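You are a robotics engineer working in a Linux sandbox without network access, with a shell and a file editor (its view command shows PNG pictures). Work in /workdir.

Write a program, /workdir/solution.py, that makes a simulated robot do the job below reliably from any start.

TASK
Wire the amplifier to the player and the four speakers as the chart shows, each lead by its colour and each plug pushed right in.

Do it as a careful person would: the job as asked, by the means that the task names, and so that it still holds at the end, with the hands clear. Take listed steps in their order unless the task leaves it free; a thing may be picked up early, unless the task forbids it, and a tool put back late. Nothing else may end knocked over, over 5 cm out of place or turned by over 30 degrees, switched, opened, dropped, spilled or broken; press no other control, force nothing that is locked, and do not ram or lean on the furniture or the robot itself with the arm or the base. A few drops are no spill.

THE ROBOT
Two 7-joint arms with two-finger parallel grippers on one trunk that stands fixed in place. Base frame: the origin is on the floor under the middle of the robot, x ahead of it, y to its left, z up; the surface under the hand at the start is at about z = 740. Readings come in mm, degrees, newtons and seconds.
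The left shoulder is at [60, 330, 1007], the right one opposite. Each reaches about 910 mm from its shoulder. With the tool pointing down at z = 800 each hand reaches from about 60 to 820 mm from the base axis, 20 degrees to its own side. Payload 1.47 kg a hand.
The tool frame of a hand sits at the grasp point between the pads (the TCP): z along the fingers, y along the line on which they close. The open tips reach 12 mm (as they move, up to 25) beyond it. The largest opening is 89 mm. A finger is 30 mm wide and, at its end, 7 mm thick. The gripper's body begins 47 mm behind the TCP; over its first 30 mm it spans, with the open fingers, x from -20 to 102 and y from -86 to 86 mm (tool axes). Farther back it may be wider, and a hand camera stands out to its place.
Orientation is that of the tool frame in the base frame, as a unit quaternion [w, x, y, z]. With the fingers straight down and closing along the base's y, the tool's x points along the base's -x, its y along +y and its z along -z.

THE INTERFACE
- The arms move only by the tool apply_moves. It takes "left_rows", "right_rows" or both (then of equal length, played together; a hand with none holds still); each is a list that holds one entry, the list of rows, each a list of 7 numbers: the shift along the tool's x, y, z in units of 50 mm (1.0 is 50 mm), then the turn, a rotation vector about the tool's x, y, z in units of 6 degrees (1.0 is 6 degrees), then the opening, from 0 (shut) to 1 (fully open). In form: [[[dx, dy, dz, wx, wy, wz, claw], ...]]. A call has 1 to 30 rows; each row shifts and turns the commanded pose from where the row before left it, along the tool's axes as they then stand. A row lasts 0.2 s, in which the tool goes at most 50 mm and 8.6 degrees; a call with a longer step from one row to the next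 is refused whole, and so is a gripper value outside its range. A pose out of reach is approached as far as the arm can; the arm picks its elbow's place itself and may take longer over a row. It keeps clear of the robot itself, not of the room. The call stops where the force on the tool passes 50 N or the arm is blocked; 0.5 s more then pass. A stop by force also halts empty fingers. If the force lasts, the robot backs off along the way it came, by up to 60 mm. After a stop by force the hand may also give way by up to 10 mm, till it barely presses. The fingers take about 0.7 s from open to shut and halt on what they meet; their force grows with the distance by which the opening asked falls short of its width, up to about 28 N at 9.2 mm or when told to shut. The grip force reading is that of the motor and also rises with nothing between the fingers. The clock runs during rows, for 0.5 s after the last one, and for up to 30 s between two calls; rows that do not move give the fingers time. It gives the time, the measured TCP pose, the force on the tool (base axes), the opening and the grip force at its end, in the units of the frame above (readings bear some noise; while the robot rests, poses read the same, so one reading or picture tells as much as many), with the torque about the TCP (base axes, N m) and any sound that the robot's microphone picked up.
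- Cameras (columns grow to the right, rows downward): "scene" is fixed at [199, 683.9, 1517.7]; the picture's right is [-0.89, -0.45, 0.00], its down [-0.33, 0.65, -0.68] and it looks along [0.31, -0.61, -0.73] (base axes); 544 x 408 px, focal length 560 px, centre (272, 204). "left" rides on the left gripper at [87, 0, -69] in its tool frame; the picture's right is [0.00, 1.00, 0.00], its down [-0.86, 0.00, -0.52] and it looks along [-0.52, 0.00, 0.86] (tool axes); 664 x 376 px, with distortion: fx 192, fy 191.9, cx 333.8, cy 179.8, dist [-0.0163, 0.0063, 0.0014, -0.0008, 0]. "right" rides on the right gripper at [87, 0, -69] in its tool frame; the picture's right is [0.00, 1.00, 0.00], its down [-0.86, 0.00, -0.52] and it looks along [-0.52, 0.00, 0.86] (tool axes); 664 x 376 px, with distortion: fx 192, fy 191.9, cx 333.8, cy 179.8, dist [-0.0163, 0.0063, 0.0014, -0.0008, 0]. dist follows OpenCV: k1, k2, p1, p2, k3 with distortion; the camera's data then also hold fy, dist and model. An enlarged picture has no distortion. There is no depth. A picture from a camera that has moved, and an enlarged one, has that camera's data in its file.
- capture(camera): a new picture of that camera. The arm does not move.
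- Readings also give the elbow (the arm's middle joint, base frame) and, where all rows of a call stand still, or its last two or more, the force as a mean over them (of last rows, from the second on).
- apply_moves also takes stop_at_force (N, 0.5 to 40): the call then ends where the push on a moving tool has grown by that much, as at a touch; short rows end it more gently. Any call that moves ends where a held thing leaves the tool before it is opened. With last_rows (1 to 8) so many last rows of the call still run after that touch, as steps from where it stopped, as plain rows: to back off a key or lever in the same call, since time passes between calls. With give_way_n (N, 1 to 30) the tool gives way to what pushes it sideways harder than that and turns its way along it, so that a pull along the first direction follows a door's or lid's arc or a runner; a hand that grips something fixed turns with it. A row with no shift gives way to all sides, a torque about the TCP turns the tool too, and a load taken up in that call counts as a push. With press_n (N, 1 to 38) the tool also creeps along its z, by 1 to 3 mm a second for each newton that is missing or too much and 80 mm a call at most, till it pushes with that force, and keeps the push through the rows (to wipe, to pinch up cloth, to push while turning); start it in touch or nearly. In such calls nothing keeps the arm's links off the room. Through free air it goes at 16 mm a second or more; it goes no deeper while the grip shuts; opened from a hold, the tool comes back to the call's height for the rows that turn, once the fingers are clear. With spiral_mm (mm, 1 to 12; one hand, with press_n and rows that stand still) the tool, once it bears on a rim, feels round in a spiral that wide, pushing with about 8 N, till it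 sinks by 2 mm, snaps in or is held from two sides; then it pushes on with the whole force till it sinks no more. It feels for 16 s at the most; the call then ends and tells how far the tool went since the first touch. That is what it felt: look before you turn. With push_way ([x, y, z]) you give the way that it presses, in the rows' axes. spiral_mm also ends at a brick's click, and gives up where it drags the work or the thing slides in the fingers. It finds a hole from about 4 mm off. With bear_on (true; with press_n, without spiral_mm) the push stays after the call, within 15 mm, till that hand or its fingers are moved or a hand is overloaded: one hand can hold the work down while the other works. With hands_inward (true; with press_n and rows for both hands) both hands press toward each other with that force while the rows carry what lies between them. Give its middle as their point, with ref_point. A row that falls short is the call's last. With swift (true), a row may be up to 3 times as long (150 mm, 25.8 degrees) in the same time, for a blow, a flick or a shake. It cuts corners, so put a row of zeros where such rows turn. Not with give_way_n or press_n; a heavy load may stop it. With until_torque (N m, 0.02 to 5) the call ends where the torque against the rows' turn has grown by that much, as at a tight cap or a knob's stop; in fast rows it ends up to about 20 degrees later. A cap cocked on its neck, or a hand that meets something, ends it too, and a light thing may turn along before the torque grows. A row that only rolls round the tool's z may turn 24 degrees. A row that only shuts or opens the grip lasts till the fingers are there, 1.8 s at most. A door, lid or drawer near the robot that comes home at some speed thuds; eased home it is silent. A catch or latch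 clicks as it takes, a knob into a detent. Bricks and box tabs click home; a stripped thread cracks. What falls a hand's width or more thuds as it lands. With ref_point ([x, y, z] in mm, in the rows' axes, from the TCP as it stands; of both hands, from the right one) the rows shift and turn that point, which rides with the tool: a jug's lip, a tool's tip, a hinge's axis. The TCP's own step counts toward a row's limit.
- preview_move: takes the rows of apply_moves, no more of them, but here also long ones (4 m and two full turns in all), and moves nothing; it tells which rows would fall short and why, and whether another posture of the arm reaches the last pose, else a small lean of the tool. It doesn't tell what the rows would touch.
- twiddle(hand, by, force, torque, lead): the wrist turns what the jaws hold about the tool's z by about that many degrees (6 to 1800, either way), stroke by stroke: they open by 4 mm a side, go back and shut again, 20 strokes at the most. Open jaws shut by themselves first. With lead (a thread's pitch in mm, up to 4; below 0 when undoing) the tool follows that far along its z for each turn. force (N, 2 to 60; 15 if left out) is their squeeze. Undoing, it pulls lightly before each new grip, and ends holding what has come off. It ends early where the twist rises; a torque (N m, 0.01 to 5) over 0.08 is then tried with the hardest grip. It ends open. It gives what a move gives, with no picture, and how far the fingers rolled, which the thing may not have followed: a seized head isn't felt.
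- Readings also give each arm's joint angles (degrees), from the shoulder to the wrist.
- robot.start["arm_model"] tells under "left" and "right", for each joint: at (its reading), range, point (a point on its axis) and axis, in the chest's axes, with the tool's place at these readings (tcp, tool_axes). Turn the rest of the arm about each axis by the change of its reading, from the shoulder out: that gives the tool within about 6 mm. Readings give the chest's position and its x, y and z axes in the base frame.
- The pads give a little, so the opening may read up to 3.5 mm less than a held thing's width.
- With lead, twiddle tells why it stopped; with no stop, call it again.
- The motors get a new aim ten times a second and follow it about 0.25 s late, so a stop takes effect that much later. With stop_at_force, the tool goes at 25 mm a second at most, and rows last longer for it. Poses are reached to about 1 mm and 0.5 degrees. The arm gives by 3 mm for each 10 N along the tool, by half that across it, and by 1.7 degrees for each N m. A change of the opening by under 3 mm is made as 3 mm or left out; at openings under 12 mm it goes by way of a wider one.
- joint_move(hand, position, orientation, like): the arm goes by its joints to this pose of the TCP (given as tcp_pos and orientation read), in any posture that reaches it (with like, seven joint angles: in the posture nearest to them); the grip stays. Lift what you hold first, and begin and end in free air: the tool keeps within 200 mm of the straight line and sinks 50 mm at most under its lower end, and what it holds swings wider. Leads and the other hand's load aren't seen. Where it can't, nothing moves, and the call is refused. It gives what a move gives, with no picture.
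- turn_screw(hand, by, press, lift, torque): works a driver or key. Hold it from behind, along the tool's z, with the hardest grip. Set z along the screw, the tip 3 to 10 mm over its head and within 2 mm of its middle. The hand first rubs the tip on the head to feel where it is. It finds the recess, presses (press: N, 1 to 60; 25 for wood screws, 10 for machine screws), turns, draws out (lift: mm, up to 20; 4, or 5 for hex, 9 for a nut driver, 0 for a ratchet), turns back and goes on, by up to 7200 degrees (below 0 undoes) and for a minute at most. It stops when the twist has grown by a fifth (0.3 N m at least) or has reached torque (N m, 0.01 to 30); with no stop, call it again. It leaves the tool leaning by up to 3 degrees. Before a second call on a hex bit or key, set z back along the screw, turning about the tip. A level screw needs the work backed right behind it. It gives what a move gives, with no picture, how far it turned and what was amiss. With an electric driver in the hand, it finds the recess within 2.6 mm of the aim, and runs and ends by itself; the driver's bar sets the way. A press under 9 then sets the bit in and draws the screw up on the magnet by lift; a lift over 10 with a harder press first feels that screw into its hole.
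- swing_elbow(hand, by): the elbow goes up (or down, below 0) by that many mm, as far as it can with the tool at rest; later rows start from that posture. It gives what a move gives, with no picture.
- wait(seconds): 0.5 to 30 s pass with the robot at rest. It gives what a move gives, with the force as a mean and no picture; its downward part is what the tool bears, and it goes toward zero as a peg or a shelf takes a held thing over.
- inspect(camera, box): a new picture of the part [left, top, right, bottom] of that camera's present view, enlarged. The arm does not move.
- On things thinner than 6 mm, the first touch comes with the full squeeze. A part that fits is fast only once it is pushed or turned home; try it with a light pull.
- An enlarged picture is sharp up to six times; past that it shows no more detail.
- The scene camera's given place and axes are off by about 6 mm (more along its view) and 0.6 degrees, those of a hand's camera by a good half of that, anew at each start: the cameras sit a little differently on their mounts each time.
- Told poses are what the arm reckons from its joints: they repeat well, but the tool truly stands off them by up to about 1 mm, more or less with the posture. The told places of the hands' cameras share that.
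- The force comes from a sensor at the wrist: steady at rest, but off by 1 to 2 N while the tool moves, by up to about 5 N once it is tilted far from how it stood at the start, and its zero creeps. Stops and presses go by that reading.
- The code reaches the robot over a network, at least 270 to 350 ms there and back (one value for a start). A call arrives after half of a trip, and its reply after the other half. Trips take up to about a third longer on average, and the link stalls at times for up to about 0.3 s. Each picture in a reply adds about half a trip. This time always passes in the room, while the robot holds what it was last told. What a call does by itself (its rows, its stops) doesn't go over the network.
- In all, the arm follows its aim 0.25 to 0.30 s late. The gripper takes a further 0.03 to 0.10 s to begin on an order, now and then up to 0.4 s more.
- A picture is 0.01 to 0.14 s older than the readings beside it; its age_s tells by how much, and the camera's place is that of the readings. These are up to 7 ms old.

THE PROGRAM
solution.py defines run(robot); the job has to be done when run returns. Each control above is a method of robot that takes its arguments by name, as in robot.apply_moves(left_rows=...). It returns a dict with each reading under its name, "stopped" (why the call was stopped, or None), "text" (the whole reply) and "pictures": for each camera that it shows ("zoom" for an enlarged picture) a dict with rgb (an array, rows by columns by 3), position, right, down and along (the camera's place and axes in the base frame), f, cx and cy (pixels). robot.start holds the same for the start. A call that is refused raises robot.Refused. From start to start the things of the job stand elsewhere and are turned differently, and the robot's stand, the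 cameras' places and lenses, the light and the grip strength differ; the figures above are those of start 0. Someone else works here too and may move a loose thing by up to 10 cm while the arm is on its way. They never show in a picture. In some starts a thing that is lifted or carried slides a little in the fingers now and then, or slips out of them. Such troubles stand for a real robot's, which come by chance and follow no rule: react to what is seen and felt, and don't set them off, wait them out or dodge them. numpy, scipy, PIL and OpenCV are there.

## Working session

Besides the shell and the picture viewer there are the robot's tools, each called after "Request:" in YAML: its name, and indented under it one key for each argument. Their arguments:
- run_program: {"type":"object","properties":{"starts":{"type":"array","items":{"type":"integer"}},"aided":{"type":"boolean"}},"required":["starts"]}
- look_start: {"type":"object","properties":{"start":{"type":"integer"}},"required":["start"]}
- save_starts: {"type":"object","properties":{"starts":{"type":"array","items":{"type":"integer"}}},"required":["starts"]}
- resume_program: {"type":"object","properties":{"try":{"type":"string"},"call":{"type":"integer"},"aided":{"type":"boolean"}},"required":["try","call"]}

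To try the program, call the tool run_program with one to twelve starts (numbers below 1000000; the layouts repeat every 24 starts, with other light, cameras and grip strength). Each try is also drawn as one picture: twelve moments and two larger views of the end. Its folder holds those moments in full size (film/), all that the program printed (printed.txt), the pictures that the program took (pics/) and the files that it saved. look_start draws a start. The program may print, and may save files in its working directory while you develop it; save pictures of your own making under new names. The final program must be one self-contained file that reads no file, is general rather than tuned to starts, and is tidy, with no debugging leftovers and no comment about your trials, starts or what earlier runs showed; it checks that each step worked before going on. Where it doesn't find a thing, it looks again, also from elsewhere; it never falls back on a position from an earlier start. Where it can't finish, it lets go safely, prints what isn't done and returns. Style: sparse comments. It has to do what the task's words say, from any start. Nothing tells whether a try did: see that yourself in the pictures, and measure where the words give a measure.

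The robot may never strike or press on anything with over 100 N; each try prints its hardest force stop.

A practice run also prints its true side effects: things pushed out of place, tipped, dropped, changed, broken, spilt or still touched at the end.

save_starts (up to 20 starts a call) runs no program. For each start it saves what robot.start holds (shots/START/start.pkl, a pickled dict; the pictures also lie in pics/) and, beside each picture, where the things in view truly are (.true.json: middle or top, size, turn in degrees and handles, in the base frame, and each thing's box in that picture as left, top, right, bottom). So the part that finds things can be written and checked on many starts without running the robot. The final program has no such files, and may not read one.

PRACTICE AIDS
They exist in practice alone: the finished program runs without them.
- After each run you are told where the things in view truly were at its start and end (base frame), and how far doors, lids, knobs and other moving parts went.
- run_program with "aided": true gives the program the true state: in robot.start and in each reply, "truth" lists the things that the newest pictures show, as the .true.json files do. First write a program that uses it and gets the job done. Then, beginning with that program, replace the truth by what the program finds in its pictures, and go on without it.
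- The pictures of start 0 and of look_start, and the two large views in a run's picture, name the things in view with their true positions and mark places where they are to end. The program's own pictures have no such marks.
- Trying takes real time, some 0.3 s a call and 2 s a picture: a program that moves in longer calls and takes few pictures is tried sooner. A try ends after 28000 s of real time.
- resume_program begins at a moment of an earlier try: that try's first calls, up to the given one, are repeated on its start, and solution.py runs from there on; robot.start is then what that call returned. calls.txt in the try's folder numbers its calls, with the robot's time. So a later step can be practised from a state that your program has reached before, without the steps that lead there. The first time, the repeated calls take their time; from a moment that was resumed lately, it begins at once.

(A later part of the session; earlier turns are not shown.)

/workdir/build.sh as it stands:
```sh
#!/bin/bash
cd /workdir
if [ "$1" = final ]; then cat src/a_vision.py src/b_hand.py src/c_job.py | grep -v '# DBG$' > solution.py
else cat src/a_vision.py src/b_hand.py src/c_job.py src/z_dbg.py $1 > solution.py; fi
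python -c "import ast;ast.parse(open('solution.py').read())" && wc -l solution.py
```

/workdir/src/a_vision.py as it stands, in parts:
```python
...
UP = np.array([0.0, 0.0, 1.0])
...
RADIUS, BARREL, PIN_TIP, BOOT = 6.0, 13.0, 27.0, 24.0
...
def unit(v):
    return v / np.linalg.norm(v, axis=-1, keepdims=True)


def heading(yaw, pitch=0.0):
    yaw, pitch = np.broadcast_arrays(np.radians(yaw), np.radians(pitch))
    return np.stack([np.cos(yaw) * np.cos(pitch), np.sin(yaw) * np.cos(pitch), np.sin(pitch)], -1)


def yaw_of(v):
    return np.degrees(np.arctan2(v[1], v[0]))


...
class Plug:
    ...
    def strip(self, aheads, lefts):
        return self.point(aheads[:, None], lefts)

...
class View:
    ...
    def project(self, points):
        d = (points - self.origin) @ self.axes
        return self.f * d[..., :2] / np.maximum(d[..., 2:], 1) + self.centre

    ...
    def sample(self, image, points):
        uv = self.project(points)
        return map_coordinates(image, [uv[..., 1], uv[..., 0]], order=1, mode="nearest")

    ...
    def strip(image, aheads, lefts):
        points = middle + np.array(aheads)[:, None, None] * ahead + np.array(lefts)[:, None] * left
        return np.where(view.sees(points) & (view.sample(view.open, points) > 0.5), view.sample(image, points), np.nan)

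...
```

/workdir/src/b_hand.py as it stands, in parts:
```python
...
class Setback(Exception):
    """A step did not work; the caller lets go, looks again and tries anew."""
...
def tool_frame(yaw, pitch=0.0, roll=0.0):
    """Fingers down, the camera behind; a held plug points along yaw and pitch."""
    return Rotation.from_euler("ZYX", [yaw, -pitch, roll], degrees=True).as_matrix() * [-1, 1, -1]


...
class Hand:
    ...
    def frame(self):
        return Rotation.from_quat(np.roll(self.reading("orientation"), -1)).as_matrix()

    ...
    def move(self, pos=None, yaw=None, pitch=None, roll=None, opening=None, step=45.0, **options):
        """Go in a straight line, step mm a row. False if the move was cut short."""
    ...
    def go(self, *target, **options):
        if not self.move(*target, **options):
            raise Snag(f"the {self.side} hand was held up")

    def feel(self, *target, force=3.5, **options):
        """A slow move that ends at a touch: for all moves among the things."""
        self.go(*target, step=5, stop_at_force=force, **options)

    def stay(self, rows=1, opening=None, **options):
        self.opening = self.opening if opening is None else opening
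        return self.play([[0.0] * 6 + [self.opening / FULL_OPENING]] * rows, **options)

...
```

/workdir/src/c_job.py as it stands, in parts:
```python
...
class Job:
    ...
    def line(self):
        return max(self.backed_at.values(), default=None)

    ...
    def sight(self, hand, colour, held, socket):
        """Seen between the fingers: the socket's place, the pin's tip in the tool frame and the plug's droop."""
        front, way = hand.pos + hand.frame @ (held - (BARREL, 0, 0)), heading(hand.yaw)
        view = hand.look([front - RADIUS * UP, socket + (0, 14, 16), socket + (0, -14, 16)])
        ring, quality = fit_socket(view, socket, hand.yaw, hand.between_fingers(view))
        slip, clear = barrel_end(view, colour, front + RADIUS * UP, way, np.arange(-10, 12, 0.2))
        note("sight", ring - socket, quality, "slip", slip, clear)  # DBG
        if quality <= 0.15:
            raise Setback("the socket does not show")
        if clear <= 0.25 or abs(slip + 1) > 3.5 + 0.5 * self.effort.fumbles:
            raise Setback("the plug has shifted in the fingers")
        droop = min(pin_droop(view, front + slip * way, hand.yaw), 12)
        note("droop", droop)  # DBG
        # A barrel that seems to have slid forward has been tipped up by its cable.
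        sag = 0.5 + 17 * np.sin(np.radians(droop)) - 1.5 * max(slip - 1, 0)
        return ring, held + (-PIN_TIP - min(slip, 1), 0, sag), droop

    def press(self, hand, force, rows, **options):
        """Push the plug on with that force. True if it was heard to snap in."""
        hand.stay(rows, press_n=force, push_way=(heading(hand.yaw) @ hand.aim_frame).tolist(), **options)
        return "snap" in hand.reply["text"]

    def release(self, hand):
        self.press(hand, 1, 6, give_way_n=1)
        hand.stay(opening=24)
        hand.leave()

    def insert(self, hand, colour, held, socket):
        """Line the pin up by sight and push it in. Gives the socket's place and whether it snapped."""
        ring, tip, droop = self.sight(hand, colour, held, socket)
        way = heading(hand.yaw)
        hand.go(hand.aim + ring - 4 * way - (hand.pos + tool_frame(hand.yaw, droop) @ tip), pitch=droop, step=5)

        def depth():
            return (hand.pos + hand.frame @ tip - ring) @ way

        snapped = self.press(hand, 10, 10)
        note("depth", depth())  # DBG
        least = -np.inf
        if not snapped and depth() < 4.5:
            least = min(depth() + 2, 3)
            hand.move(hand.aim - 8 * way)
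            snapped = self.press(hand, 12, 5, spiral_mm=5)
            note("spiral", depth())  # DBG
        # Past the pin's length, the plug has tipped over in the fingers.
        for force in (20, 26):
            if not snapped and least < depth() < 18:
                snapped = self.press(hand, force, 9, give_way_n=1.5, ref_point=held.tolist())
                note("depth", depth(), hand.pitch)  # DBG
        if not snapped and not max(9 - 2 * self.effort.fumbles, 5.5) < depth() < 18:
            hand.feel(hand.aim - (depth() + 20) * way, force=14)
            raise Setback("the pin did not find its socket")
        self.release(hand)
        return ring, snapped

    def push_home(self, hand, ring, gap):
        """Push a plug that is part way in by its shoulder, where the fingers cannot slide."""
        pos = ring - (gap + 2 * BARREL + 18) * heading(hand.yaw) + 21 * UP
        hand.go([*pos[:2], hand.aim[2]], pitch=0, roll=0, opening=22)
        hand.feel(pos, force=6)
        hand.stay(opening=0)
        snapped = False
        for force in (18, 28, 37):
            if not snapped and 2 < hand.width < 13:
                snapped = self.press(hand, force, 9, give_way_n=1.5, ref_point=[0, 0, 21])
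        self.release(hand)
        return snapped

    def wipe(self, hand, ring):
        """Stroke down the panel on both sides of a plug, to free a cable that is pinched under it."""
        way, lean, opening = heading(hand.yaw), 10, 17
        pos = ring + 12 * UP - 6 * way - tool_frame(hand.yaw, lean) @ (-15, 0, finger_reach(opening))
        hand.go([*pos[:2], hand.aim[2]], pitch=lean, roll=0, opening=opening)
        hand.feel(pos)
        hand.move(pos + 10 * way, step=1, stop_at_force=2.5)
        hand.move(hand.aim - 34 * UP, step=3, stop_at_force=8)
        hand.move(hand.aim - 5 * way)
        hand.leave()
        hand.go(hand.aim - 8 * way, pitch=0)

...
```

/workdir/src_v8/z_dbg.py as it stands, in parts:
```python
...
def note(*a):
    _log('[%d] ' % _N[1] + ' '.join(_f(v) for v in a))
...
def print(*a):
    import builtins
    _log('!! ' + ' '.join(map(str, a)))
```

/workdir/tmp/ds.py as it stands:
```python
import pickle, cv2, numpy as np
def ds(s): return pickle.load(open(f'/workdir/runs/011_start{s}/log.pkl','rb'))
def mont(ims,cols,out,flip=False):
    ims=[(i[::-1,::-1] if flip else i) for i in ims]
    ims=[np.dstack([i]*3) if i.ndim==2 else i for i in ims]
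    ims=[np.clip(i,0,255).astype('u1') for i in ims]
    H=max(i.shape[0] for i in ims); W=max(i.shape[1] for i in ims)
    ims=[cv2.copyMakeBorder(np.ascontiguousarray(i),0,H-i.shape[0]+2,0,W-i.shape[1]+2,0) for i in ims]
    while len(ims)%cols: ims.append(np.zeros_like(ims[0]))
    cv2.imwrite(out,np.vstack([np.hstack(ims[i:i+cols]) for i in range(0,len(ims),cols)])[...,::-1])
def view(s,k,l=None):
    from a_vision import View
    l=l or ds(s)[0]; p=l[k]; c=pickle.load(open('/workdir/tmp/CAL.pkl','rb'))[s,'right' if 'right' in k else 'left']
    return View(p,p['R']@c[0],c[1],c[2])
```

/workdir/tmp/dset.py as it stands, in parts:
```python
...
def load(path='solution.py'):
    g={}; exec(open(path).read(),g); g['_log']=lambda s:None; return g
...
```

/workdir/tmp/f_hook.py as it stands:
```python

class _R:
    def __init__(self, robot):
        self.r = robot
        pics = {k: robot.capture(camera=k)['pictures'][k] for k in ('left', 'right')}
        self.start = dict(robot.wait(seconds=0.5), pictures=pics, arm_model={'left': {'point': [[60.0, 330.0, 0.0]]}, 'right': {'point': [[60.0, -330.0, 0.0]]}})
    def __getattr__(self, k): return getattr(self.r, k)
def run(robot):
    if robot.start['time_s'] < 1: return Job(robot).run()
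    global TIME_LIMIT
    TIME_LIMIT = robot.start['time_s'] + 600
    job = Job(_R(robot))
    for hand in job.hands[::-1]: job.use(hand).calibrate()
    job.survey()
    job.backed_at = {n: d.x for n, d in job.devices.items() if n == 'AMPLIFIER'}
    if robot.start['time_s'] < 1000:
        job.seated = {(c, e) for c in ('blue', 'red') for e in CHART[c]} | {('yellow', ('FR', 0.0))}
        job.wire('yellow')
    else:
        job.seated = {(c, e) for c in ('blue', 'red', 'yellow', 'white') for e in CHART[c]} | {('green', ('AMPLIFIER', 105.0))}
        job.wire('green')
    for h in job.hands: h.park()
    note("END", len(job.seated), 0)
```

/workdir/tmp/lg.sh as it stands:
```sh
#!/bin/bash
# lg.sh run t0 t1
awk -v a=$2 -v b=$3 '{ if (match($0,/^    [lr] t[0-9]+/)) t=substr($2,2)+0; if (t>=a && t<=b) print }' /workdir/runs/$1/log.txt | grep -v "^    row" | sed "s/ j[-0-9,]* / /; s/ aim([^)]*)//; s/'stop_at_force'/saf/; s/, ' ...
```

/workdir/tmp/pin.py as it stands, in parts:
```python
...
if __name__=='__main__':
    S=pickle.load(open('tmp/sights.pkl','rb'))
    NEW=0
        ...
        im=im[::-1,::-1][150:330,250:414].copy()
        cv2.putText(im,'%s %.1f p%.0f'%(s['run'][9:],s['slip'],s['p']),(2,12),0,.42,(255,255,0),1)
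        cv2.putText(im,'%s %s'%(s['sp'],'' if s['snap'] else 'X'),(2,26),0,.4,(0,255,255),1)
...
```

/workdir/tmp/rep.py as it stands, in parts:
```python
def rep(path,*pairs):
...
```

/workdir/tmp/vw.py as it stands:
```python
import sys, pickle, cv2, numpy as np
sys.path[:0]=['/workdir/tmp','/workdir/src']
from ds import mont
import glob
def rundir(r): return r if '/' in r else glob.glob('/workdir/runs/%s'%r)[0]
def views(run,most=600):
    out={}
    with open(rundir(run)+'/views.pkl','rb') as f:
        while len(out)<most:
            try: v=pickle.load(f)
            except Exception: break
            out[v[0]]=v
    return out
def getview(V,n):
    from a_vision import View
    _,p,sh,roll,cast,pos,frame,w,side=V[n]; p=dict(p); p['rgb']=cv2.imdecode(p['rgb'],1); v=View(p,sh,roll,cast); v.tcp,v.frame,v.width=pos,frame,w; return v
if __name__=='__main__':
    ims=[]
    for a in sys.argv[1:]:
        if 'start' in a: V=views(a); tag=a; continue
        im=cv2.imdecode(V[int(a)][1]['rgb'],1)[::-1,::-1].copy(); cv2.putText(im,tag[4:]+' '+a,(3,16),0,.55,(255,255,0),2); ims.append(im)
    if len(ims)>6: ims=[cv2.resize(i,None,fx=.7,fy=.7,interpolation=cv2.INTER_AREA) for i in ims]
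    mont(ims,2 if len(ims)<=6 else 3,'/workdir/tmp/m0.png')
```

```bash
cd /workdir && tmp/lg.sh 038_start135 815 850 200 | grep -v view; echo; grep -E "^\[[0-9]+\] (measure|grip|held|sight|droop|depth|spiral|RESULT|lay|search)|^!!" runs/039_start128/log.txt | cut -c1-150 | head -70
```

```text
    l t816 n8 yaw61/0/0 at(294.3,51.2,766.7) F(-0.30,0.30,0.10) T(-0.05,-0.02,0.00) w22.7 {saf: 4} 
    l t818 n1 yaw61/0/0 at(294.5,51.3,766.7) F(0.10,0.50,0.10) T(-0.09,0.05,0.00) w11.2  
[818] held (-8.2,-0.00,20.7) 11.2
    l t822 n14 yaw61/0/0 at(294.3,51.2,834.8) F(-0.50,0.40,0.10) T(-0.08,-0.05,0.00) w11.2 {saf: 3.5} 
    l t828 n28 yaw0/0/0 at(427.8,78.1,834.3) F(-0.30,0.50,-0.10) T(-0.10,-0.01,0.00) w11.2 {saf: 3.5} 
    l t830 n7 yaw0/0/0 at(436.5,78.5,804.9) F(-0.60,0.60,0.20) T(-0.11,-0.06,0.00) w11.2 {saf: 3.5} 
[830] sight (-1.35,-0.89,0.00) 0.47 slip -1.00 0.84
[830] droop 11.9
    l t832 n2 yaw0/12/0 at(441.4,78.4,803.2) F(-0.80,0.50,0.40) T(-0.10,-0.07,-0.02) w11.2  
    l t835 n10 yaw0/12/0 at(455.7,77.6,801.7) F(-9.6,1.10,1.40) T(-0.04,0.03,0.02) w11.2 {'press_n': 10, 'push_way': [-0.978777619110535, -0.00023828767844468742, 0.2049251462053763]} 
[835] depth 10.0
    l t838 n9 yaw-0/11/0 at(457.8,78.1,801.9) F(-20.5,0.50,0.80) T(-0.06,0.24,-0.01) w11.2 {'press_n': 20, 'push_way': [-0.9807852205724654, -0.0011879387704251641, 0.1950870059950131], 'give_way_n': 
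[837] depth 12.0 11.0
    l t840 n9 yaw-0/11/-0 at(461.5,78.2,801.5) F(-25.0,-1.10,-1.40) T(-0.09,0.66,0.01) w11.2 {'press_n': 26, 'push_way': [-0.9815532025984948, 0.0002756286329369191, 0.19118900203069994], 'give_way_n'
[840] depth 16.0 11.9
    l t843 n6 yaw-1/12/-0 at(460.8,79.3,800.3) F(-3.2,-0.20,-1.80) T(-0.09,0.35,-0.04) w11.2 {'press_n': 1, 'push_way': [-0.9783832200563298, 0.0006208852940515913, 0.20679915186880976], 'give_way_n':
    l t844 n1 yaw0/14/-1 at(462.0,79.2,801.7) F(-0.60,0.60,0.10) T(-0.10,-0.06,-0.03) w24.1  
    l t848 n16 yaw0/14/-1 at(461.3,79.7,879.6) F(-0.90,0.00,0.80) T(0.00,-0.07,-0.01) w24.1 {saf: 2.5} 
    l t850 n1 yaw0/14/-1 at(460.9,79.5,879.4) F(-0.50,0.30,0.70) T(-0.05,-0.02,-0.02) w88.9  
[850] stirred 0.05
[850] gap yellow 0.20 0.60 1.00 ring (-0.06,1.33,0.00) 0.46
[850] RESULT yellow (AMPLIFIER,-63.0) True 0.20

[1149] search green (((402.5,238.3),4.0,1.03))
[1157] grip 0.16 left (4.0,0.00,0,12,0,23) (direct) z0.00
[1163] measure green (402.5,238.3,746.0) (403.5,240.3,746.0) ((402.6,239.7,744.1),4.7,-0.03,0.74)
[1163] grip 0.29 left (4.9,0.00,0,12,0,18) (direct) z0.05
[1175] held (-11.9,0.00,20.1) 11.3
[1191] sight (-2.13,-0.40,0.00) 0.48 slip 1.20 0.75
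[1191] droop 0.00
[1196] depth 2.95
[1205] spiral 7.9
[1208] depth 9.5 -3.2
[1210] depth 9.9 -1.95
[1220] RESULT green (FL,0.00) False 8.0
[1238] RESULT green (FL,0.00) False 8.2
[1254] RESULT green (FL,0.00) False 8.8
[1271] RESULT green (FL,0.00) False 9.2
!! Setback: the green plug will not go right in
[1303] RESULT green (FL,0.00) False 9.6
[1320] RESULT green (FL,0.00) False 11.0
[1337] RESULT green (FL,0.00) False 12.0
[1354] RESULT green (FL,0.00) False 12.4
!! Setback: the green plug will not go right in
[1379] search green ()
[1382] search green ()
[1392] search green ()
[1395] search green ()
[1401] search green ()
[1407] search green ()
[1414] search green ()
!! Setback: no loose green plug in sight
[1433] RESULT green (FL,0.00) False 12.4
[1449] RESULT green (FL,0.00) False 12.8
[1466] RESULT green (FL,0.00) False 12.6
[1483] RESULT green (FL,0.00) False 12.6
!! Setback: the green plug will not go right in
[1507] search green ()
[1510] search green ()
[1521] search green ()
[1524] search green ()
[1530] search green ()
[1537] search green ()
[1544] search green ()
!! Setback: no loose green plug in sight
[1563] RESULT green (FL,0.00) False 12.4
[1579] RESULT green (FL,0.00) False 13.2
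[1597] RESULT green (FL,0.00) False 13.2
[1614] RESULT green (FL,0.00) False 13.6
!! Setback: the green plug will not go right in
[1637] search green ()
[1640] search green ()
[1650] search green ()
[1654] search green ()
[1661] search green ()
[1667] search green ()
[1673] search green ()
!! Setback: the fingers closed to 0.0 mm
```

```bash
cd /workdir && tmp/lg.sh 039_start128 1186 1256 230 | sed "s/'push_way': \[[^]]*\], //; s/'ref_point': \[[^]]*\]//" | cut -c1-190
```

```text
    l t1186 n46 yaw-0/0/0 at(478.2,357.9,834.7) F(0.20,0.50,-0.50) T(-0.09,0.01,-0.01) w11.3 {saf: 3.5} 
    l t1190 n46 yaw-0/0/0 at(524.4,421.0,834.7) F(-0.10,-0.10,-0.40) T(-0.09,-0.03,0.00) w11.3 {saf: 3.5} 
    l t1192 n7 yaw-0/0/0 at(533.0,421.3,804.7) F(-0.40,0.20,-0.40) T(-0.10,-0.06,0.00) w11.3 {saf: 3.5} 
    view 10
[1191] sight (-2.13,-0.40,0.00) 0.48 slip 1.20 0.75
[1191] droop 0.00
    l t1194 n2 yaw-0/0/0 at(539.8,420.9,805.4) F(-0.10,0.20,-0.30) T(-0.10,-0.01,-0.01) w11.3  
    l t1196 n10 yaw-0/0/0 at(546.8,420.7,805.2) F(-7.7,-0.20,0.70) T(-0.08,0.03,-0.02) w11.3 {'press_n': 10, 'push_way': [-0.9999992638642764, -0.00019603077105267332, -0.0011974317692341968
[1196] depth 2.95
    l t1198 n1 yaw-0/-0/-0 at(541.4,420.9,805.5) F(0.00,0.30,-0.40) T(-0.11,0.01,-0.01) w11.3  
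    l t1206 n5 yaw-0/-0/-0 at(552.4,421.7,801.4) F(-0.50,-0.10,-0.50) T(-0.07,0.02,-0.01) w11.3 {'press_n': 12, 'spiral_mm': 5} ['the left tool went
[1205] spiral 7.9
    l t1208 n9 yaw0/-2/-0 at(554.4,421.4,801.6) F(-18.4,0.70,1.10) T(-0.07,0.36,0.03) w11.3 {'press_n': 20, 'give_way_n': 1.5, 'ref_point': [-11.8525
[1208] depth 9.5 -3.2
    l t1211 n9 yaw-0/-3/-0 at(554.3,421.5,801.6) F(-26.8,0.60,-0.40) T(-0.13,0.66,-0.02) w11.3 {'press_n': 26, 'give_way_n': 1.5, 'ref_point': [-11.
[1210] depth 9.9 -1.95
    l t1213 n6 yaw-0/-2/-0 at(553.2,421.8,801.7) F(-5.5,1.00,-2.20) T(-0.06,0.24,-0.01) w11.3 {'press_n': 1, 'give_way_n': 1} 
    l t1215 n1 yaw0/1/-0 at(553.2,421.6,802.0) F(-0.80,-0.30,0.00) T(-0.13,-0.07,0.01) w23.9  
    l t1219 n16 yaw0/1/-0 at(553.9,422.8,879.3) F(-0.40,0.60,-0.40) T(-0.10,-0.06,0.00) w23.9 {saf: 2.5} 
    view 11
    l t1221 n1 yaw0/1/-0 at(553.7,422.8,879.1) F(-0.20,0.40,-0.50) T(-0.07,-0.04,-0.01) w88.8  
    view 12
[1220] stirred 0.00
    view 13
[1220] gap green 8.0 0.67 1.00 ring (0.96,0.59,0.00) 0.42
[1220] RESULT green (FL,0.00) False 8.0
    l t1224 n1 yaw0/0/0 at(533.3,421.6,879.0) F(-0.20,0.50,0.00) T(-0.08,-0.04,-0.02) w22.1  
    l t1228 n15 yaw0/0/0 at(533.3,421.8,806.9) F(-0.20,0.80,0.30) T(-0.12,-0.04,-0.01) w22.1 {saf: 6} 
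    l t1229 n1 yaw0/0/0 at(533.3,421.8,807.4) F(0.00,0.10,0.90) T(-0.04,-0.02,-0.01) w0.0  
    l t1231 n6 yaw0/0/0 at(534.4,421.4,808.0) F(-0.10,0.60,0.10) T(-0.09,-0.05,0.00) w0.0 {'press_n': 1, 'give_way_n': 1} 
    l t1232 n1 yaw0/0/-0 at(534.4,421.4,808.0) F(0.10,0.60,-0.20) T(-0.12,0.01,-0.01) w23.9  
    l t1236 n14 yaw0/0/-0 at(534.6,421.9,878.4) F(0.00,0.70,-0.40) T(-0.11,0.00,-0.02) w23.9 {saf: 2.5} 
    view 14
    l t1238 n1 yaw0/0/-0 at(534.4,421.9,878.0) F(0.00,0.50,-0.30) T(-0.08,-0.01,0.00) w88.8  
    view 15
[1238] stirred 0.00
    view 16
[1238] gap green 8.2 0.60 1.00 ring (-0.20,0.38,0.00) 0.42
[1238] RESULT green (FL,0.00) False 8.2
    l t1241 n1 yaw0/0/0 at(531.5,421.9,878.1) F(0.20,0.50,-0.20) T(-0.08,0.02,-0.02) w22.3  
    l t1245 n15 yaw0/0/0 at(531.7,421.9,805.6) F(0.00,0.90,-0.10) T(-0.10,0.02,0.00) w22.8 {saf: 6} 
    l t1246 n1 yaw0/0/0 at(531.5,421.9,806.7) F(-0.60,0.60,1.80) T(-0.11,-0.05,-0.01) w0.0  
    l t1248 n6 yaw0/0/0 at(532.0,422.3,807.0) F(0.00,0.50,0.00) T(-0.09,-0.04,-0.01) w0.0 {'press_n': 1, 'give_way_n': 1} ['stopped in row 5 (left 
    l t1249 n1 yaw0/-0/0 at(531.9,422.1,807.1) F(-0.20,0.10,-0.30) T(-0.06,-0.03,-0.02) w23.9  
    l t1253 n15 yaw0/-0/0 at(532.3,422.3,877.5) F(0.30,0.60,-0.50) T(-0.10,0.03,0.00) w23.9 {saf: 2.5} 
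    view 17
    l t1255 n1 yaw0/-0/0 at(532.2,422.3,877.3) F(0.00,0.70,-0.50) T(-0.11,0.00,-0.01) w88.8  
    view 18
[1254] stirred 0.00
    view 19
[1254] gap green 8.8 0.64 1.00 ring (0.04,-0.58,0.00) 0.42
[1254] RESULT green (FL,0.00) False 8.8
```

```bash
cd /workdir && grep "first touch" runs/039_start128/log.txt | sed 's/.*spiral_mm/spiral/' | cut -c1-200; python tmp/vw.py 039_start128 10 11 13 16 19 22
```

```text
spiral': 5} ['the left tool went since the first touch: [5.3, 0.7, -4.1]', 'stopped in row 5 (left hand): it sank and bears again, or is held from two sides; the commanded pose is now the measured one
```

View /workdir/tmp/m0.png

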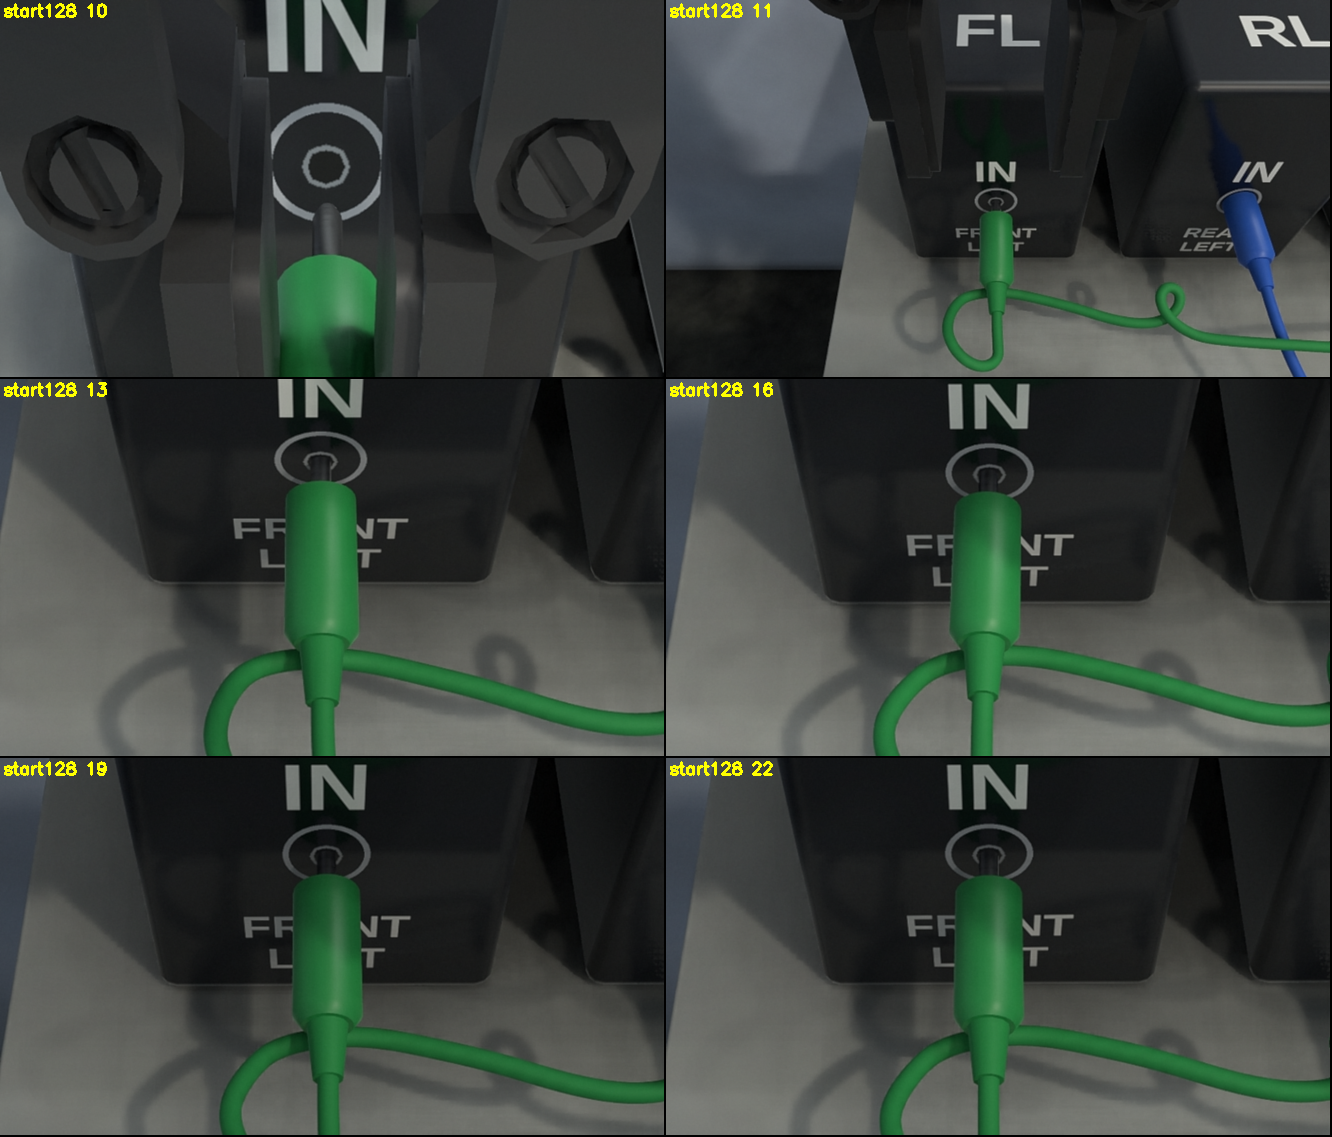

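```bash
cd /workdir && cat > tmp/pin2.py <<'EOF'
import pickle,cv2,numpy as np,sys
sys.path[:0]=['/workdir/tmp','/workdir/src']
from a_vision import *
from vw import getview, views
from ds import mont
def pin_droop(view, front, yaw):
    slant, whole = np.arcsin(unit(view.origin - front)[2]), PIN_TIP - BARREL + 0.4
    lengths = np.arange(RADIUS / np.tan(slant) + 0.8, 22, 0.2)
    image = view.sample(np.log(view.grey + 10), Plug(front, yaw).strip(lengths, np.arange(-3.6, 3.7, 0.2)))
    plain = ~maximum_filter(image > np.median(image[:, [0, -1]]) + WH, (DIL, 7))[:, 7:-7]
    shading = np.abs(image[:, 9:-6] - image[:, 6:-9]).clip(0, 0.2)[:, :plain.shape[1]]
    plain = plain[:, :shading.shape[1]]
    rows = (shading * plain).sum(1) / np.maximum(plain.sum(1), 1)
    shown = lengths[np.cumsum(np.minimum(rows - THR, THR) * np.minimum(plain.mean(1) * 3, 1) - EPS).argmax()]
    return np.degrees(slant - np.arcsin(min(shown / whole * np.sin(slant), 1))), shown
THR,WH,DIL,EPS=float(sys.argv[1]),float(sys.argv[2]),int(sys.argv[3]),float(sys.argv[4])
S=pickle.load(open('tmp/sights.pkl','rb'))
S.append(dict(run='039_start128',slip=1.2,held=[-11.9,0,20.1],sp=[5.3,.7,-4.1],snap=False,v=views('039_start128',12)[10]))
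for s in S:
    v=getview({0:s['v']},0)
    front=v.tcp+v.frame@(np.array(s['held'])-(BARREL+s['slip'],0,0))
    d,shown=pin_droop(v,front,yaw_of(-v.frame[:,0])); s['p']=-d; s['tip']=v.project(front-v.frame[:,0]*shown)
P=np.array([s['p'] for s in S]); sp=np.array([s['sp'] is not None for s in S])
print(np.round(np.percentile(P,[1,2,5,10,25,50,75,90,95,98,99]),1))
print(' '.join('(%d,%d]:%d/%d'%(lo,hi,sp[(P>lo)&(P<=hi)].sum(),((P>lo)&(P<=hi)).sum()) for lo,hi in ((-90,-9),(-9,-7),(-7,-5),(-5,-3),(-3,0),(0,3),(3,5),(5,8),(8,90))))
o=np.argsort(P); ims=[]
for i in list(o[:24])+list(o[-16:]):
    s=S[i]; im=cv2.imdecode(s['v'][1]['rgb'],1).copy(); im=np.clip(im*1.5,0,255).astype('uint8')
    u,w=s['tip']; cv2.line(im,(int(u)-28,int(w)),(int(u)-17,int(w)),(255,0,0),1); cv2.line(im,(int(u)+28,int(w)),(int(u)+17,int(w)),(255,0,0),1)
    im=im[::-1,::-1][150:330,250:414].copy()
    cv2.putText(im,'%s %.1f p%.0f'%(s['run'][9:],s['slip'],s['p']),(2,12),0,.42,(255,255,0),1)
    cv2.putText(im,'%s %s'%(s['sp'],'' if s['snap'] else 'X'),(2,26),0,.4,(0,255,255),1)
    ims.append(im)
mont(ims,8,'tmp/m0.png')
EOF
for a in "0.03 0.5 7 0.002" "0.03 0.4 9 0.002" "0.035 0.4 7 0.004" "0.03 0.3 7 0.002" "0.03 0.4 7 0.003"; do echo $a; python tmp/pin2.py $a; done
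```

```text
0.03 0.5 7 0.002
[-9.8 -8.6 -5.6 -2.4 -0.2  1.1  1.9  2.8  4.   8.9 24.7]
(-90,-9]:9/10 (-9,-7]:8/9 (-7,-5]:9/15 (-5,-3]:6/16 (-3,0]:3/99 (0,3]:18/378 (3,5]:0/26 (5,8]:1/7 (8,90]:4/13
0.03 0.4 9 0.002
[-10.   -8.9  -5.9  -3.1  -0.7   0.9   1.8   2.5   3.4   6.3  21.4]
(-90,-9]:9/12 (-9,-7]:8/8 (-7,-5]:9/17 (-5,-3]:6/22 (-3,0]:5/136 (0,3]:18/343 (3,5]:0/21 (5,8]:2/5 (8,90]:1/9
0.035 0.4 7 0.004
[-12.4  -9.1  -6.8  -3.5  -0.7   0.7   1.5   2.3   2.9   4.1   5.3]
(-90,-9]:10/13 (-9,-7]:10/14 (-7,-5]:7/13 (-5,-3]:5/23 (-3,0]:5/134 (0,3]:19/351 (3,5]:0/18 (5,8]:1/3 (8,90]:1/4
0.03 0.3 7 0.002
[-12.3  -9.8  -6.5  -4.1  -1.4   0.5   1.4   2.2   3.1   5.9  19.8]
(-90,-9]:10/16 (-9,-7]:8/9 (-7,-5]:9/19 (-5,-3]:5/38 (-3,0]:5/157 (0,3]:18/304 (3,5]:0/14 (5,8]:2/8 (8,90]:1/8
0.03 0.4 7 0.003
[-10.   -8.8  -5.9  -3.1  -0.4   1.    1.8   2.5   3.2   5.3  12.3]
(-90,-9]:9/11 (-9,-7]:8/10 (-7,-5]:10/17 (-5,-3]:5/20 (-3,0]:5/119 (0,3]:18/361 (3,5]:0/22 (5,8]:2/6 (8,90]:1/7
```

View /workdir/tmp/m0.png

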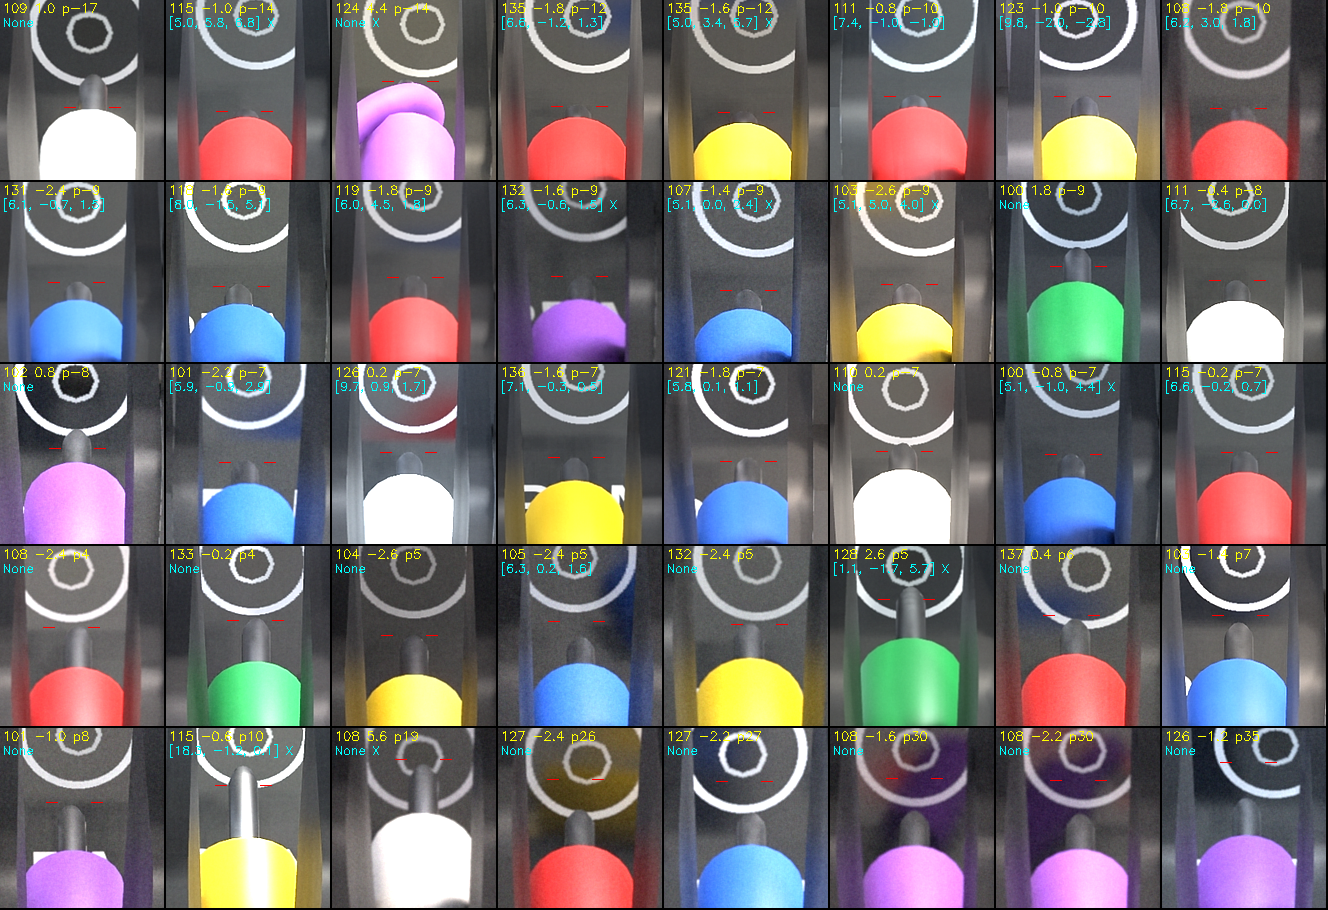

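```bash
cd /workdir && cat > tmp/t.py <<'EOF'
import pickle,sys,numpy as np,collections
S=pickle.load(open('tmp/sights.pkl','rb'))
G=collections.defaultdict(list)
for s in S: G[s['run'],s['v'][8]].append(s)
dev=[]
for k,g in G.items():
    if len(g)<4: continue
    for s in g:
        s['dev']=s['slip']-np.median([o['slip'] for o in g if o is not s]); dev.append(s)
d=np.array([s['dev'] for s in dev]); print(len(d),np.round(np.percentile(d,[1,5,25,50,75,95,99]),1))
for s in sorted(dev,key=lambda s:-s['dev'])[:14]: print(s['run'],s['t'],s['colour'],s['slip'],round(s['dev'],1),s['d1'],s['sp'],s['snap'],s['held'])
for c in ('blue','red','yellow','white','green','purple'): print(c,np.round(np.percentile([s['dev'] for s in dev if s['colour']==c],[5,50,95]),1))
print([ (k[0][4:],k[1][0],round(float(np.median([o['slip'] for o in g])),1)) for k,g in G.items() if '128' in k[0]])
EOF
python tmp/t.py
```

```text
510 [-2.2 -1.7 -0.6  0.   0.7  2.   3.6]
027_start108 1374 white 5.6 7.3 None None False [-12.4, 0.0, 22.7]
033_start124 1097 purple 4.4 6.3 None None False [-16.4, -0.0, 20.5]
037_start128 1026 green 3.2 4.8 None None False [-12.4, -0.0, 20.3]
026_start98 867 white 1.8 4.2 10.4 None True [-12.2, 0.0, 19.9]
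037_start128 1110 green 2.6 4.2 4.1 [1.1, -1.7, 5.7] False [-12.1, -0.0, 20.3]
037_start128 776 white 2.0 3.6 9.5 None True [-12.4, -0.0, 21.5]
037_start127 888 yellow 1.0 3.2 10.5 None True [-17.1, 0.0, 21.7]
026_start100 1500 green 2.0 3.0 9.8 None True [-11.4, 0.0, 21.1]
033_start120 673 white 2.0 3.0 10.7 None True [-11.7, -0.0, 20.6]
027_start117 851 yellow 1.2 2.8 9.2 None True [-12.3, -0.0, 21.8]
026_start100 1299 white 1.6 2.6 7.7 None True [-12.0, -0.0, 20.8]
027_start100 1027 green 1.8 2.6 8.6 None True [-11.6, -0.0, 20.6]
033_start110 615 white 0.4 2.6 7.9 None True [-11.3, 0.0, 20.7]
033_start110 681 white 0.4 2.6 7.0 None True [-11.3, -0.0, 21.6]
blue [-1.5 -0.4  1.1]
red [-1.4 -0.4  1.4]
yellow [-2.  -0.2  1.4]
white [-1.2  0.6  2.6]
green [-1.1  0.2  2. ]
purple [-2.   0.   1.4]
[('start128', 'l', -1.6), ('start128', 'r', -1.1)]
```

```bash
cd /workdir && python - <<'EOF'
import sys; sys.path.insert(0,'/workdir/tmp')
from rep import rep
rep('src/c_job.py',
'''        # A barrel that seems to have slid forward has been tipped up by its cable.
        sag = 0.5 + 17 * np.sin(np.radians(droop)) - 1.5 * max(slip - 1, 0)
        return ring, held + (-PIN_TIP - min(slip, 1), 0, sag), droop
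''','''        return ring, held + (-PIN_TIP - slip, 0, 0.5 + 17 * np.sin(np.radians(droop))), droop
''',
'''            snapped = self.press(hand, 12, 5, spiral_mm=5)
            note("spiral", depth())  # DBG
''','''            snapped = self.press(hand, 12, 5, spiral_mm=5 + min(self.effort.fumbles, 2))
            note("spiral", depth(), offset()[2])  # DBG
            if not snapped and least < depth() < 18 and abs(offset()[2]) > 2:
                # A hole found that much higher or lower means a tilted plug, which would jam.
                pitch = hand.pitch + np.clip(2.2 * offset()[2], -10, 10)
                lever = (hand.pos - ring) @ hand.frame
                hand.move(ring + tool_frame(hand.yaw, pitch) @ lever, pitch=pitch, step=1, stop_at_force=8)
''',
'''        def depth():
            return (hand.pos + hand.frame @ tip - ring) @ way
''','''        def offset():
            return hand.pos + hand.frame @ tip - ring

        def depth():
            return offset() @ way
''',
('    def push_home(','    def wipe('),
'''    def push_home(self, hand, ring, gap):
        """Push a plug that is part way in by its shoulder, where the fingers cannot slide.
        One that is barely in hangs low: it is lifted first, and drawn out again if it jams."""
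        way, hangs = heading(hand.yaw), gap > 5
        height = 10 if hangs else 21
        pos = ring - (gap + 2 * BARREL + 18) * way + height * UP
        hand.go([*pos[:2], hand.aim[2]], pitch=0, roll=0, opening=22)
        hand.feel(pos, force=6)
        hand.stay(opening=0)
        snapped, gripped = False, 2 < hand.width < 13
        if hangs and gripped:
            hand.move(hand.aim + 0.7 * gap * UP, step=2, stop_at_force=3)
        for force in (18, 28, 37):
            if gripped and not snapped:
                snapped = self.press(hand, force, 9, give_way_n=1.5, ref_point=[0, 0, height])
        if hangs and gripped and not snapped:
            hand.feel(hand.aim - 25 * way, force=14)
            raise Setback("the plug jams in its socket")
        self.release(hand)
        return snapped

''')
EOF
./build.sh tmp/f_hook.py; grep -E " (122[0-9])\.[0-9]" runs/039_start128/calls.txt | cut -c1-110; head -3 runs/039_start128/calls.txt; cat tmp/r_hook.py | tail -12
```

```text
1707 solution.py
550 1220.8 s apply_moves
551 1221.2 s inspect
552 1221.8 s inspect
553 1223.6 s apply_moves
554 1227.5 s apply_moves
555 1229.1 s apply_moves
1 2.7 s apply_moves
2 3.8 s apply_moves
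3 7.5 s joint_move
    global TIME_LIMIT
    TIME_LIMIT = robot.start['time_s'] + 900
    job = Job(_R(robot))
    for hand in job.hands[::-1]: job.use(hand).calibrate()
    job.survey()
    job.backed_at = {n: d.x for n, d in job.devices.items() if n == 'AMPLIFIER'}
    for c in CHART:
        for e in CHART[c]: job.attempt(job.review, c, e)
    for c in CHART:
        if len(job.open_ends(c)) == 1: job.wire(c)
    for h in job.hands: h.park()
    note("END", len(job.seated), 0)
```

```bash
cd /workdir && sed -i "s/^        job.wire('green')/        job.attempt(job.review, 'green', ('FL', 0.0))\n        job.wire('green')/; s/+ 600/+ 450/" tmp/f_hook.py && ./build.sh tmp/f_hook.py && tail -8 solution.py
```

```text
1708 solution.py
        job.seated = {(c, e) for c in ('blue', 'red') for e in CHART[c]} | {('yellow', ('FR', 0.0))}
        job.wire('yellow')
    else:
        job.seated = {(c, e) for c in ('blue', 'red', 'yellow', 'white') for e in CHART[c]} | {('green', ('AMPLIFIER', 105.0))}
        job.attempt(job.review, 'green', ('FL', 0.0))
        job.wire('green')
    for h in job.hands: h.park()
    note("END", len(job.seated), 0)
```

Request:
resume_program:
  try: "039_start128"
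  call: 552

```text
start 128: the program ran to its end; ended at 1274 s after 22 calls; force stops 0; side effects: none; picture: runs/040_start128/film.png
truly, at the start (base frame, mm): white audio lead middle [389.0, 326.0, 743.0]; white jack plug middle [453.0, 250.0, 746.0], turned -149.0 degrees; white jack plug middle [423.0, 232.0, 746.0], turned -153.0 degrees; red audio lead middle [494.0, -96.0, 743.0]; red jack plug middle [519.0, 1.0, 746.0], turned -4.0 degrees; red jack plug middle [483.0, 4.0, 746.0], turned 177.0 degrees; green audio lead middle [371.0, 326.0, 745.0]; green jack plug middle [370.0, 224.0, 746.0], turned -111.0 degrees; green jack plug middle [334.0, 237.0, 746.0], turned -11.0 degrees; blue audio lead middle [537.0, 197.0, 743.0]; blue jack plug middle [511.0, 101.0, 746.0], turned 149.0 degrees; blue jack plug middle [480.0, 119.0, 746.0], turned -32.0 degrees; yellow audio lead middle [383.0, -26.0, 744.0]; yellow jack plug middle [380.0, 86.0, 746.0], turned 14.0 degrees; yellow jack plug middle [344.0, 80.0, 746.0], turned 12.0 degrees; purple audio lead middle [418.0, -124.0, 743.0]
truly, at the end (base frame, mm): white audio lead middle [496.0, 58.0, 768.0]; white jack plug middle [574.0, 159.0, 785.0], turned 92.0 degrees; white jack plug middle [573.0, -47.0, 785.0], turned -89.0 degrees; red audio lead middle [496.0, 12.0, 766.0]; red jack plug middle [574.0, -90.0, 785.0], turned 89.0 degrees; red jack plug middle [574.0, 117.0, 785.0], turned -89.0 degrees; green audio lead middle [539.0, 356.0, 786.0]; green jack plug middle [574.0, 243.0, 785.0], turned 89.0 degrees; green jack plug middle [572.0, 427.0, 785.0], turned 87.0 degrees; blue audio lead middle [485.0, 263.0, 765.0]; blue jack plug middle [574.0,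 329.0, 785.0], turned 94.0 degrees; blue jack plug middle [574.0, 201.0, 785.0], turned -91.0 degrees; yellow audio lead middle [489.0, -53.0, 765.0]; yellow jack plug middle [574.0, -175.0, 785.0], turned -90.0 degrees; yellow jack plug middle [574.0, 75.0, 785.0], turned -89.0 degrees; purple audio lead middle [459.0, -81.0, 746.0]
```

Request:
resume_program:
  try: "037_start128"
  call: 488

```text
start 128: the program ran to its end; ended at 1421 s after 158 calls; force stops 0; side effects: none; picture: runs/041_start128/film.png
truly, at the start (base frame, mm): white audio lead middle [389.0, 326.0, 743.0]; white jack plug middle [453.0, 250.0, 746.0], turned -149.0 degrees; white jack plug middle [423.0, 232.0, 746.0], turned -153.0 degrees; red audio lead middle [494.0, -96.0, 743.0]; red jack plug middle [519.0, 1.0, 746.0], turned -4.0 degrees; red jack plug middle [483.0, 4.0, 746.0], turned 177.0 degrees; green audio lead middle [371.0, 326.0, 745.0]; green jack plug middle [370.0, 224.0, 746.0], turned -111.0 degrees; green jack plug middle [334.0, 237.0, 746.0], turned -11.0 degrees; blue audio lead middle [537.0, 197.0, 743.0]; blue jack plug middle [511.0, 101.0, 746.0], turned 149.0 degrees; blue jack plug middle [480.0, 119.0, 746.0], turned -32.0 degrees; yellow audio lead middle [383.0, -26.0, 744.0]; yellow jack plug middle [380.0, 86.0, 746.0], turned 14.0 degrees; yellow jack plug middle [344.0, 80.0, 746.0], turned 12.0 degrees; purple audio lead middle [418.0, -124.0, 743.0]
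truly, at the end (base frame, mm): white audio lead middle [496.0, 58.0, 768.0]; white jack plug middle [574.0, 159.0, 785.0], turned 91.0 degrees; white jack plug middle [573.0, -47.0, 785.0], turned -89.0 degrees; red audio lead middle [496.0, 12.0, 766.0]; red jack plug middle [574.0, -90.0, 785.0], turned 89.0 degrees; red jack plug middle [574.0, 117.0, 785.0], turned -89.0 degrees; green audio lead middle [542.0, 347.0, 785.0]; green jack plug middle [574.0, 243.0, 785.0], turned 90.0 degrees; green jack plug middle [573.0, 421.0, 785.0], turned 90.0 degrees; blue audio lead middle [485.0, 263.0, 765.0]; blue jack plug middle [574.0, 329.0, 785.0], turned 94.0 degrees; blue jack plug middle [574.0, 201.0, 785.0], turned -91.0 degrees; yellow audio lead middle [489.0, -53.0, 765.0]; yellow jack plug middle [574.0, -175.0, 785.0], turned -90.0 degrees; yellow jack plug middle [574.0, 75.0, 785.0], turned -89.0 degrees; purple audio lead middle [459.0, -81.0, 746.0]
```

```bash
cd /workdir && tmp/lg.sh 040_start128 1245 1274 300 | grep -v view | sed "s/'push_way': \[[^]]*\], //; s/'ref_point': \[[^]]*\]//" | cut -c1-170; echo; grep -E "^\[[0-9]+\] (grip|held|sight|droop|depth|spiral|RESULT|lay)|^!!" runs/041_start128/log.txt | cut -c1-110 | head -50; grep -o "first touch: [^]]*" runs/041_start128/log.txt
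```

```text
    l t1246 n6 yaw0/22/0 at(410.2,90.8,1029.8) F(0.10,1.30,-0.70) T(-0.20,-0.02,-0.08) w88.8  
[1246] survey AMPLIFIER(588.6,140.1,-0.32,0.89) PLAYER(588.1,-68.1,0.73,0.85) RL(587.4,331.7,-0.04,0.90) FR(586.4,-172.6,-0.12,0.89)
    l t1252 n9 yaw18/0/0 at(369.7,478.6,1037.5) F(-0.10,0.50,-0.50) T(-0.09,-0.02,-0.01) w88.8  
    r t1256 n8 yaw0/22/0 at(409.8,-161.5,1030.2) F(0.00,0.30,0.40) T(-0.03,0.02,-0.01) w88.8  
[1255] survey PLAYER(584.2,-67.4,0.28,0.85) RR(581.8,-273.0,-0.49,0.89) FR(582.1,-173.8,0.27,0.91)
    r t1262 n8 yaw-18/0/0 at(370.3,-478.7,1037.9) F(0.20,0.10,0.10) T(-0.03,0.01,0.01) w88.8  
    l t1263 n1 yaw18/0/0 at(369.2,479.6,1037.1) F(-0.10,0.50,-0.20) T(-0.09,-0.03,-0.01) w88.8  
    l t1269 n0 yaw357/-0/0 at(360.5,426.6,970.7) F(-0.10,0.60,0.00) T(-0.11,-0.03,-0.01) w88.8 JM 
    l t1271 n5 yaw357/0/0 at(555.9,427.6,878.1) F(0.10,0.80,0.10) T(-0.10,-0.02,-0.02) w23.9  
[1271] gap green -0.20 0.54 1.00 ring (-1.13,-0.43,0.00) 0.43
[1271] RESULT green (FL,0.00) False -0.20
    l t1274 n6 yaw357/0/0 at(368.9,480.1,1036.1) F(0.00,0.80,-0.10) T(-0.12,0.00,-0.01) w23.9  
[1273] END 10 0

[1122] RESULT green (FL,0.00) False None
[1170] grip 0.16 left (8.0,0.00,0,12,0,23) (direct) z0.00
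[1181] grip 0.29 left (5.0,0.00,0,12,0,18) (direct) z0.05
[1193] held (-12.4,-0.00,20.8) 11.3
[1210] sight (-1.93,0.49,0.00) 0.48 slip 3.2 0.68
[1210] lay down 0.85 (373.9,313.6,766.8) -0.00
!! Setback: the plug has shifted in the fingers
[1249] RESULT green (FL,0.00) False None
[1259] grip 0.00 left (346.0,0.00,0,12,0,23) (direct) z0.00
[1264] grip 1.69 left (348.1,0.00,0,8,0,18) (direct) z1.55
[1276] held (-7.8,0.00,24.0) 11.3
[1276] lay down 0.49 (398.7,363.7,770.0) 360.0
[1306] grip 0.08 left (370.0,0.00,0,12,0,23) (direct) z0.00
[1311] grip 2.16 left (365.2,0.00,0,8,0,23) (direct,crowded) z1.19
[1322] held (-8.2,-0.00,22.3) 12.0
[1322] lay down 0.38 (422.5,404.4,768.3) 360.0
[1352] grip 0.16 left (380.0,0.00,0,12,0,23) (direct) z0.00
[1357] grip 1.84 left (23.8,0.00,0,8,0,23) (direct,crowded) z0.72
[1377] held (-7.4,0.00,23.0) 12.0
[1388] sight (-1.97,0.02,0.00) 0.45 slip 1.60 0.69
[1388] droop 0.00
[1392] depth 4.2
[1399] spiral 15.2 -4.3
[1404] depth 14.1 -10.1
[1407] depth 18.0 -6.4
[1417] RESULT green (FL,0.00) True -0.20
first touch: [11.9, 0.4, -2.3
```

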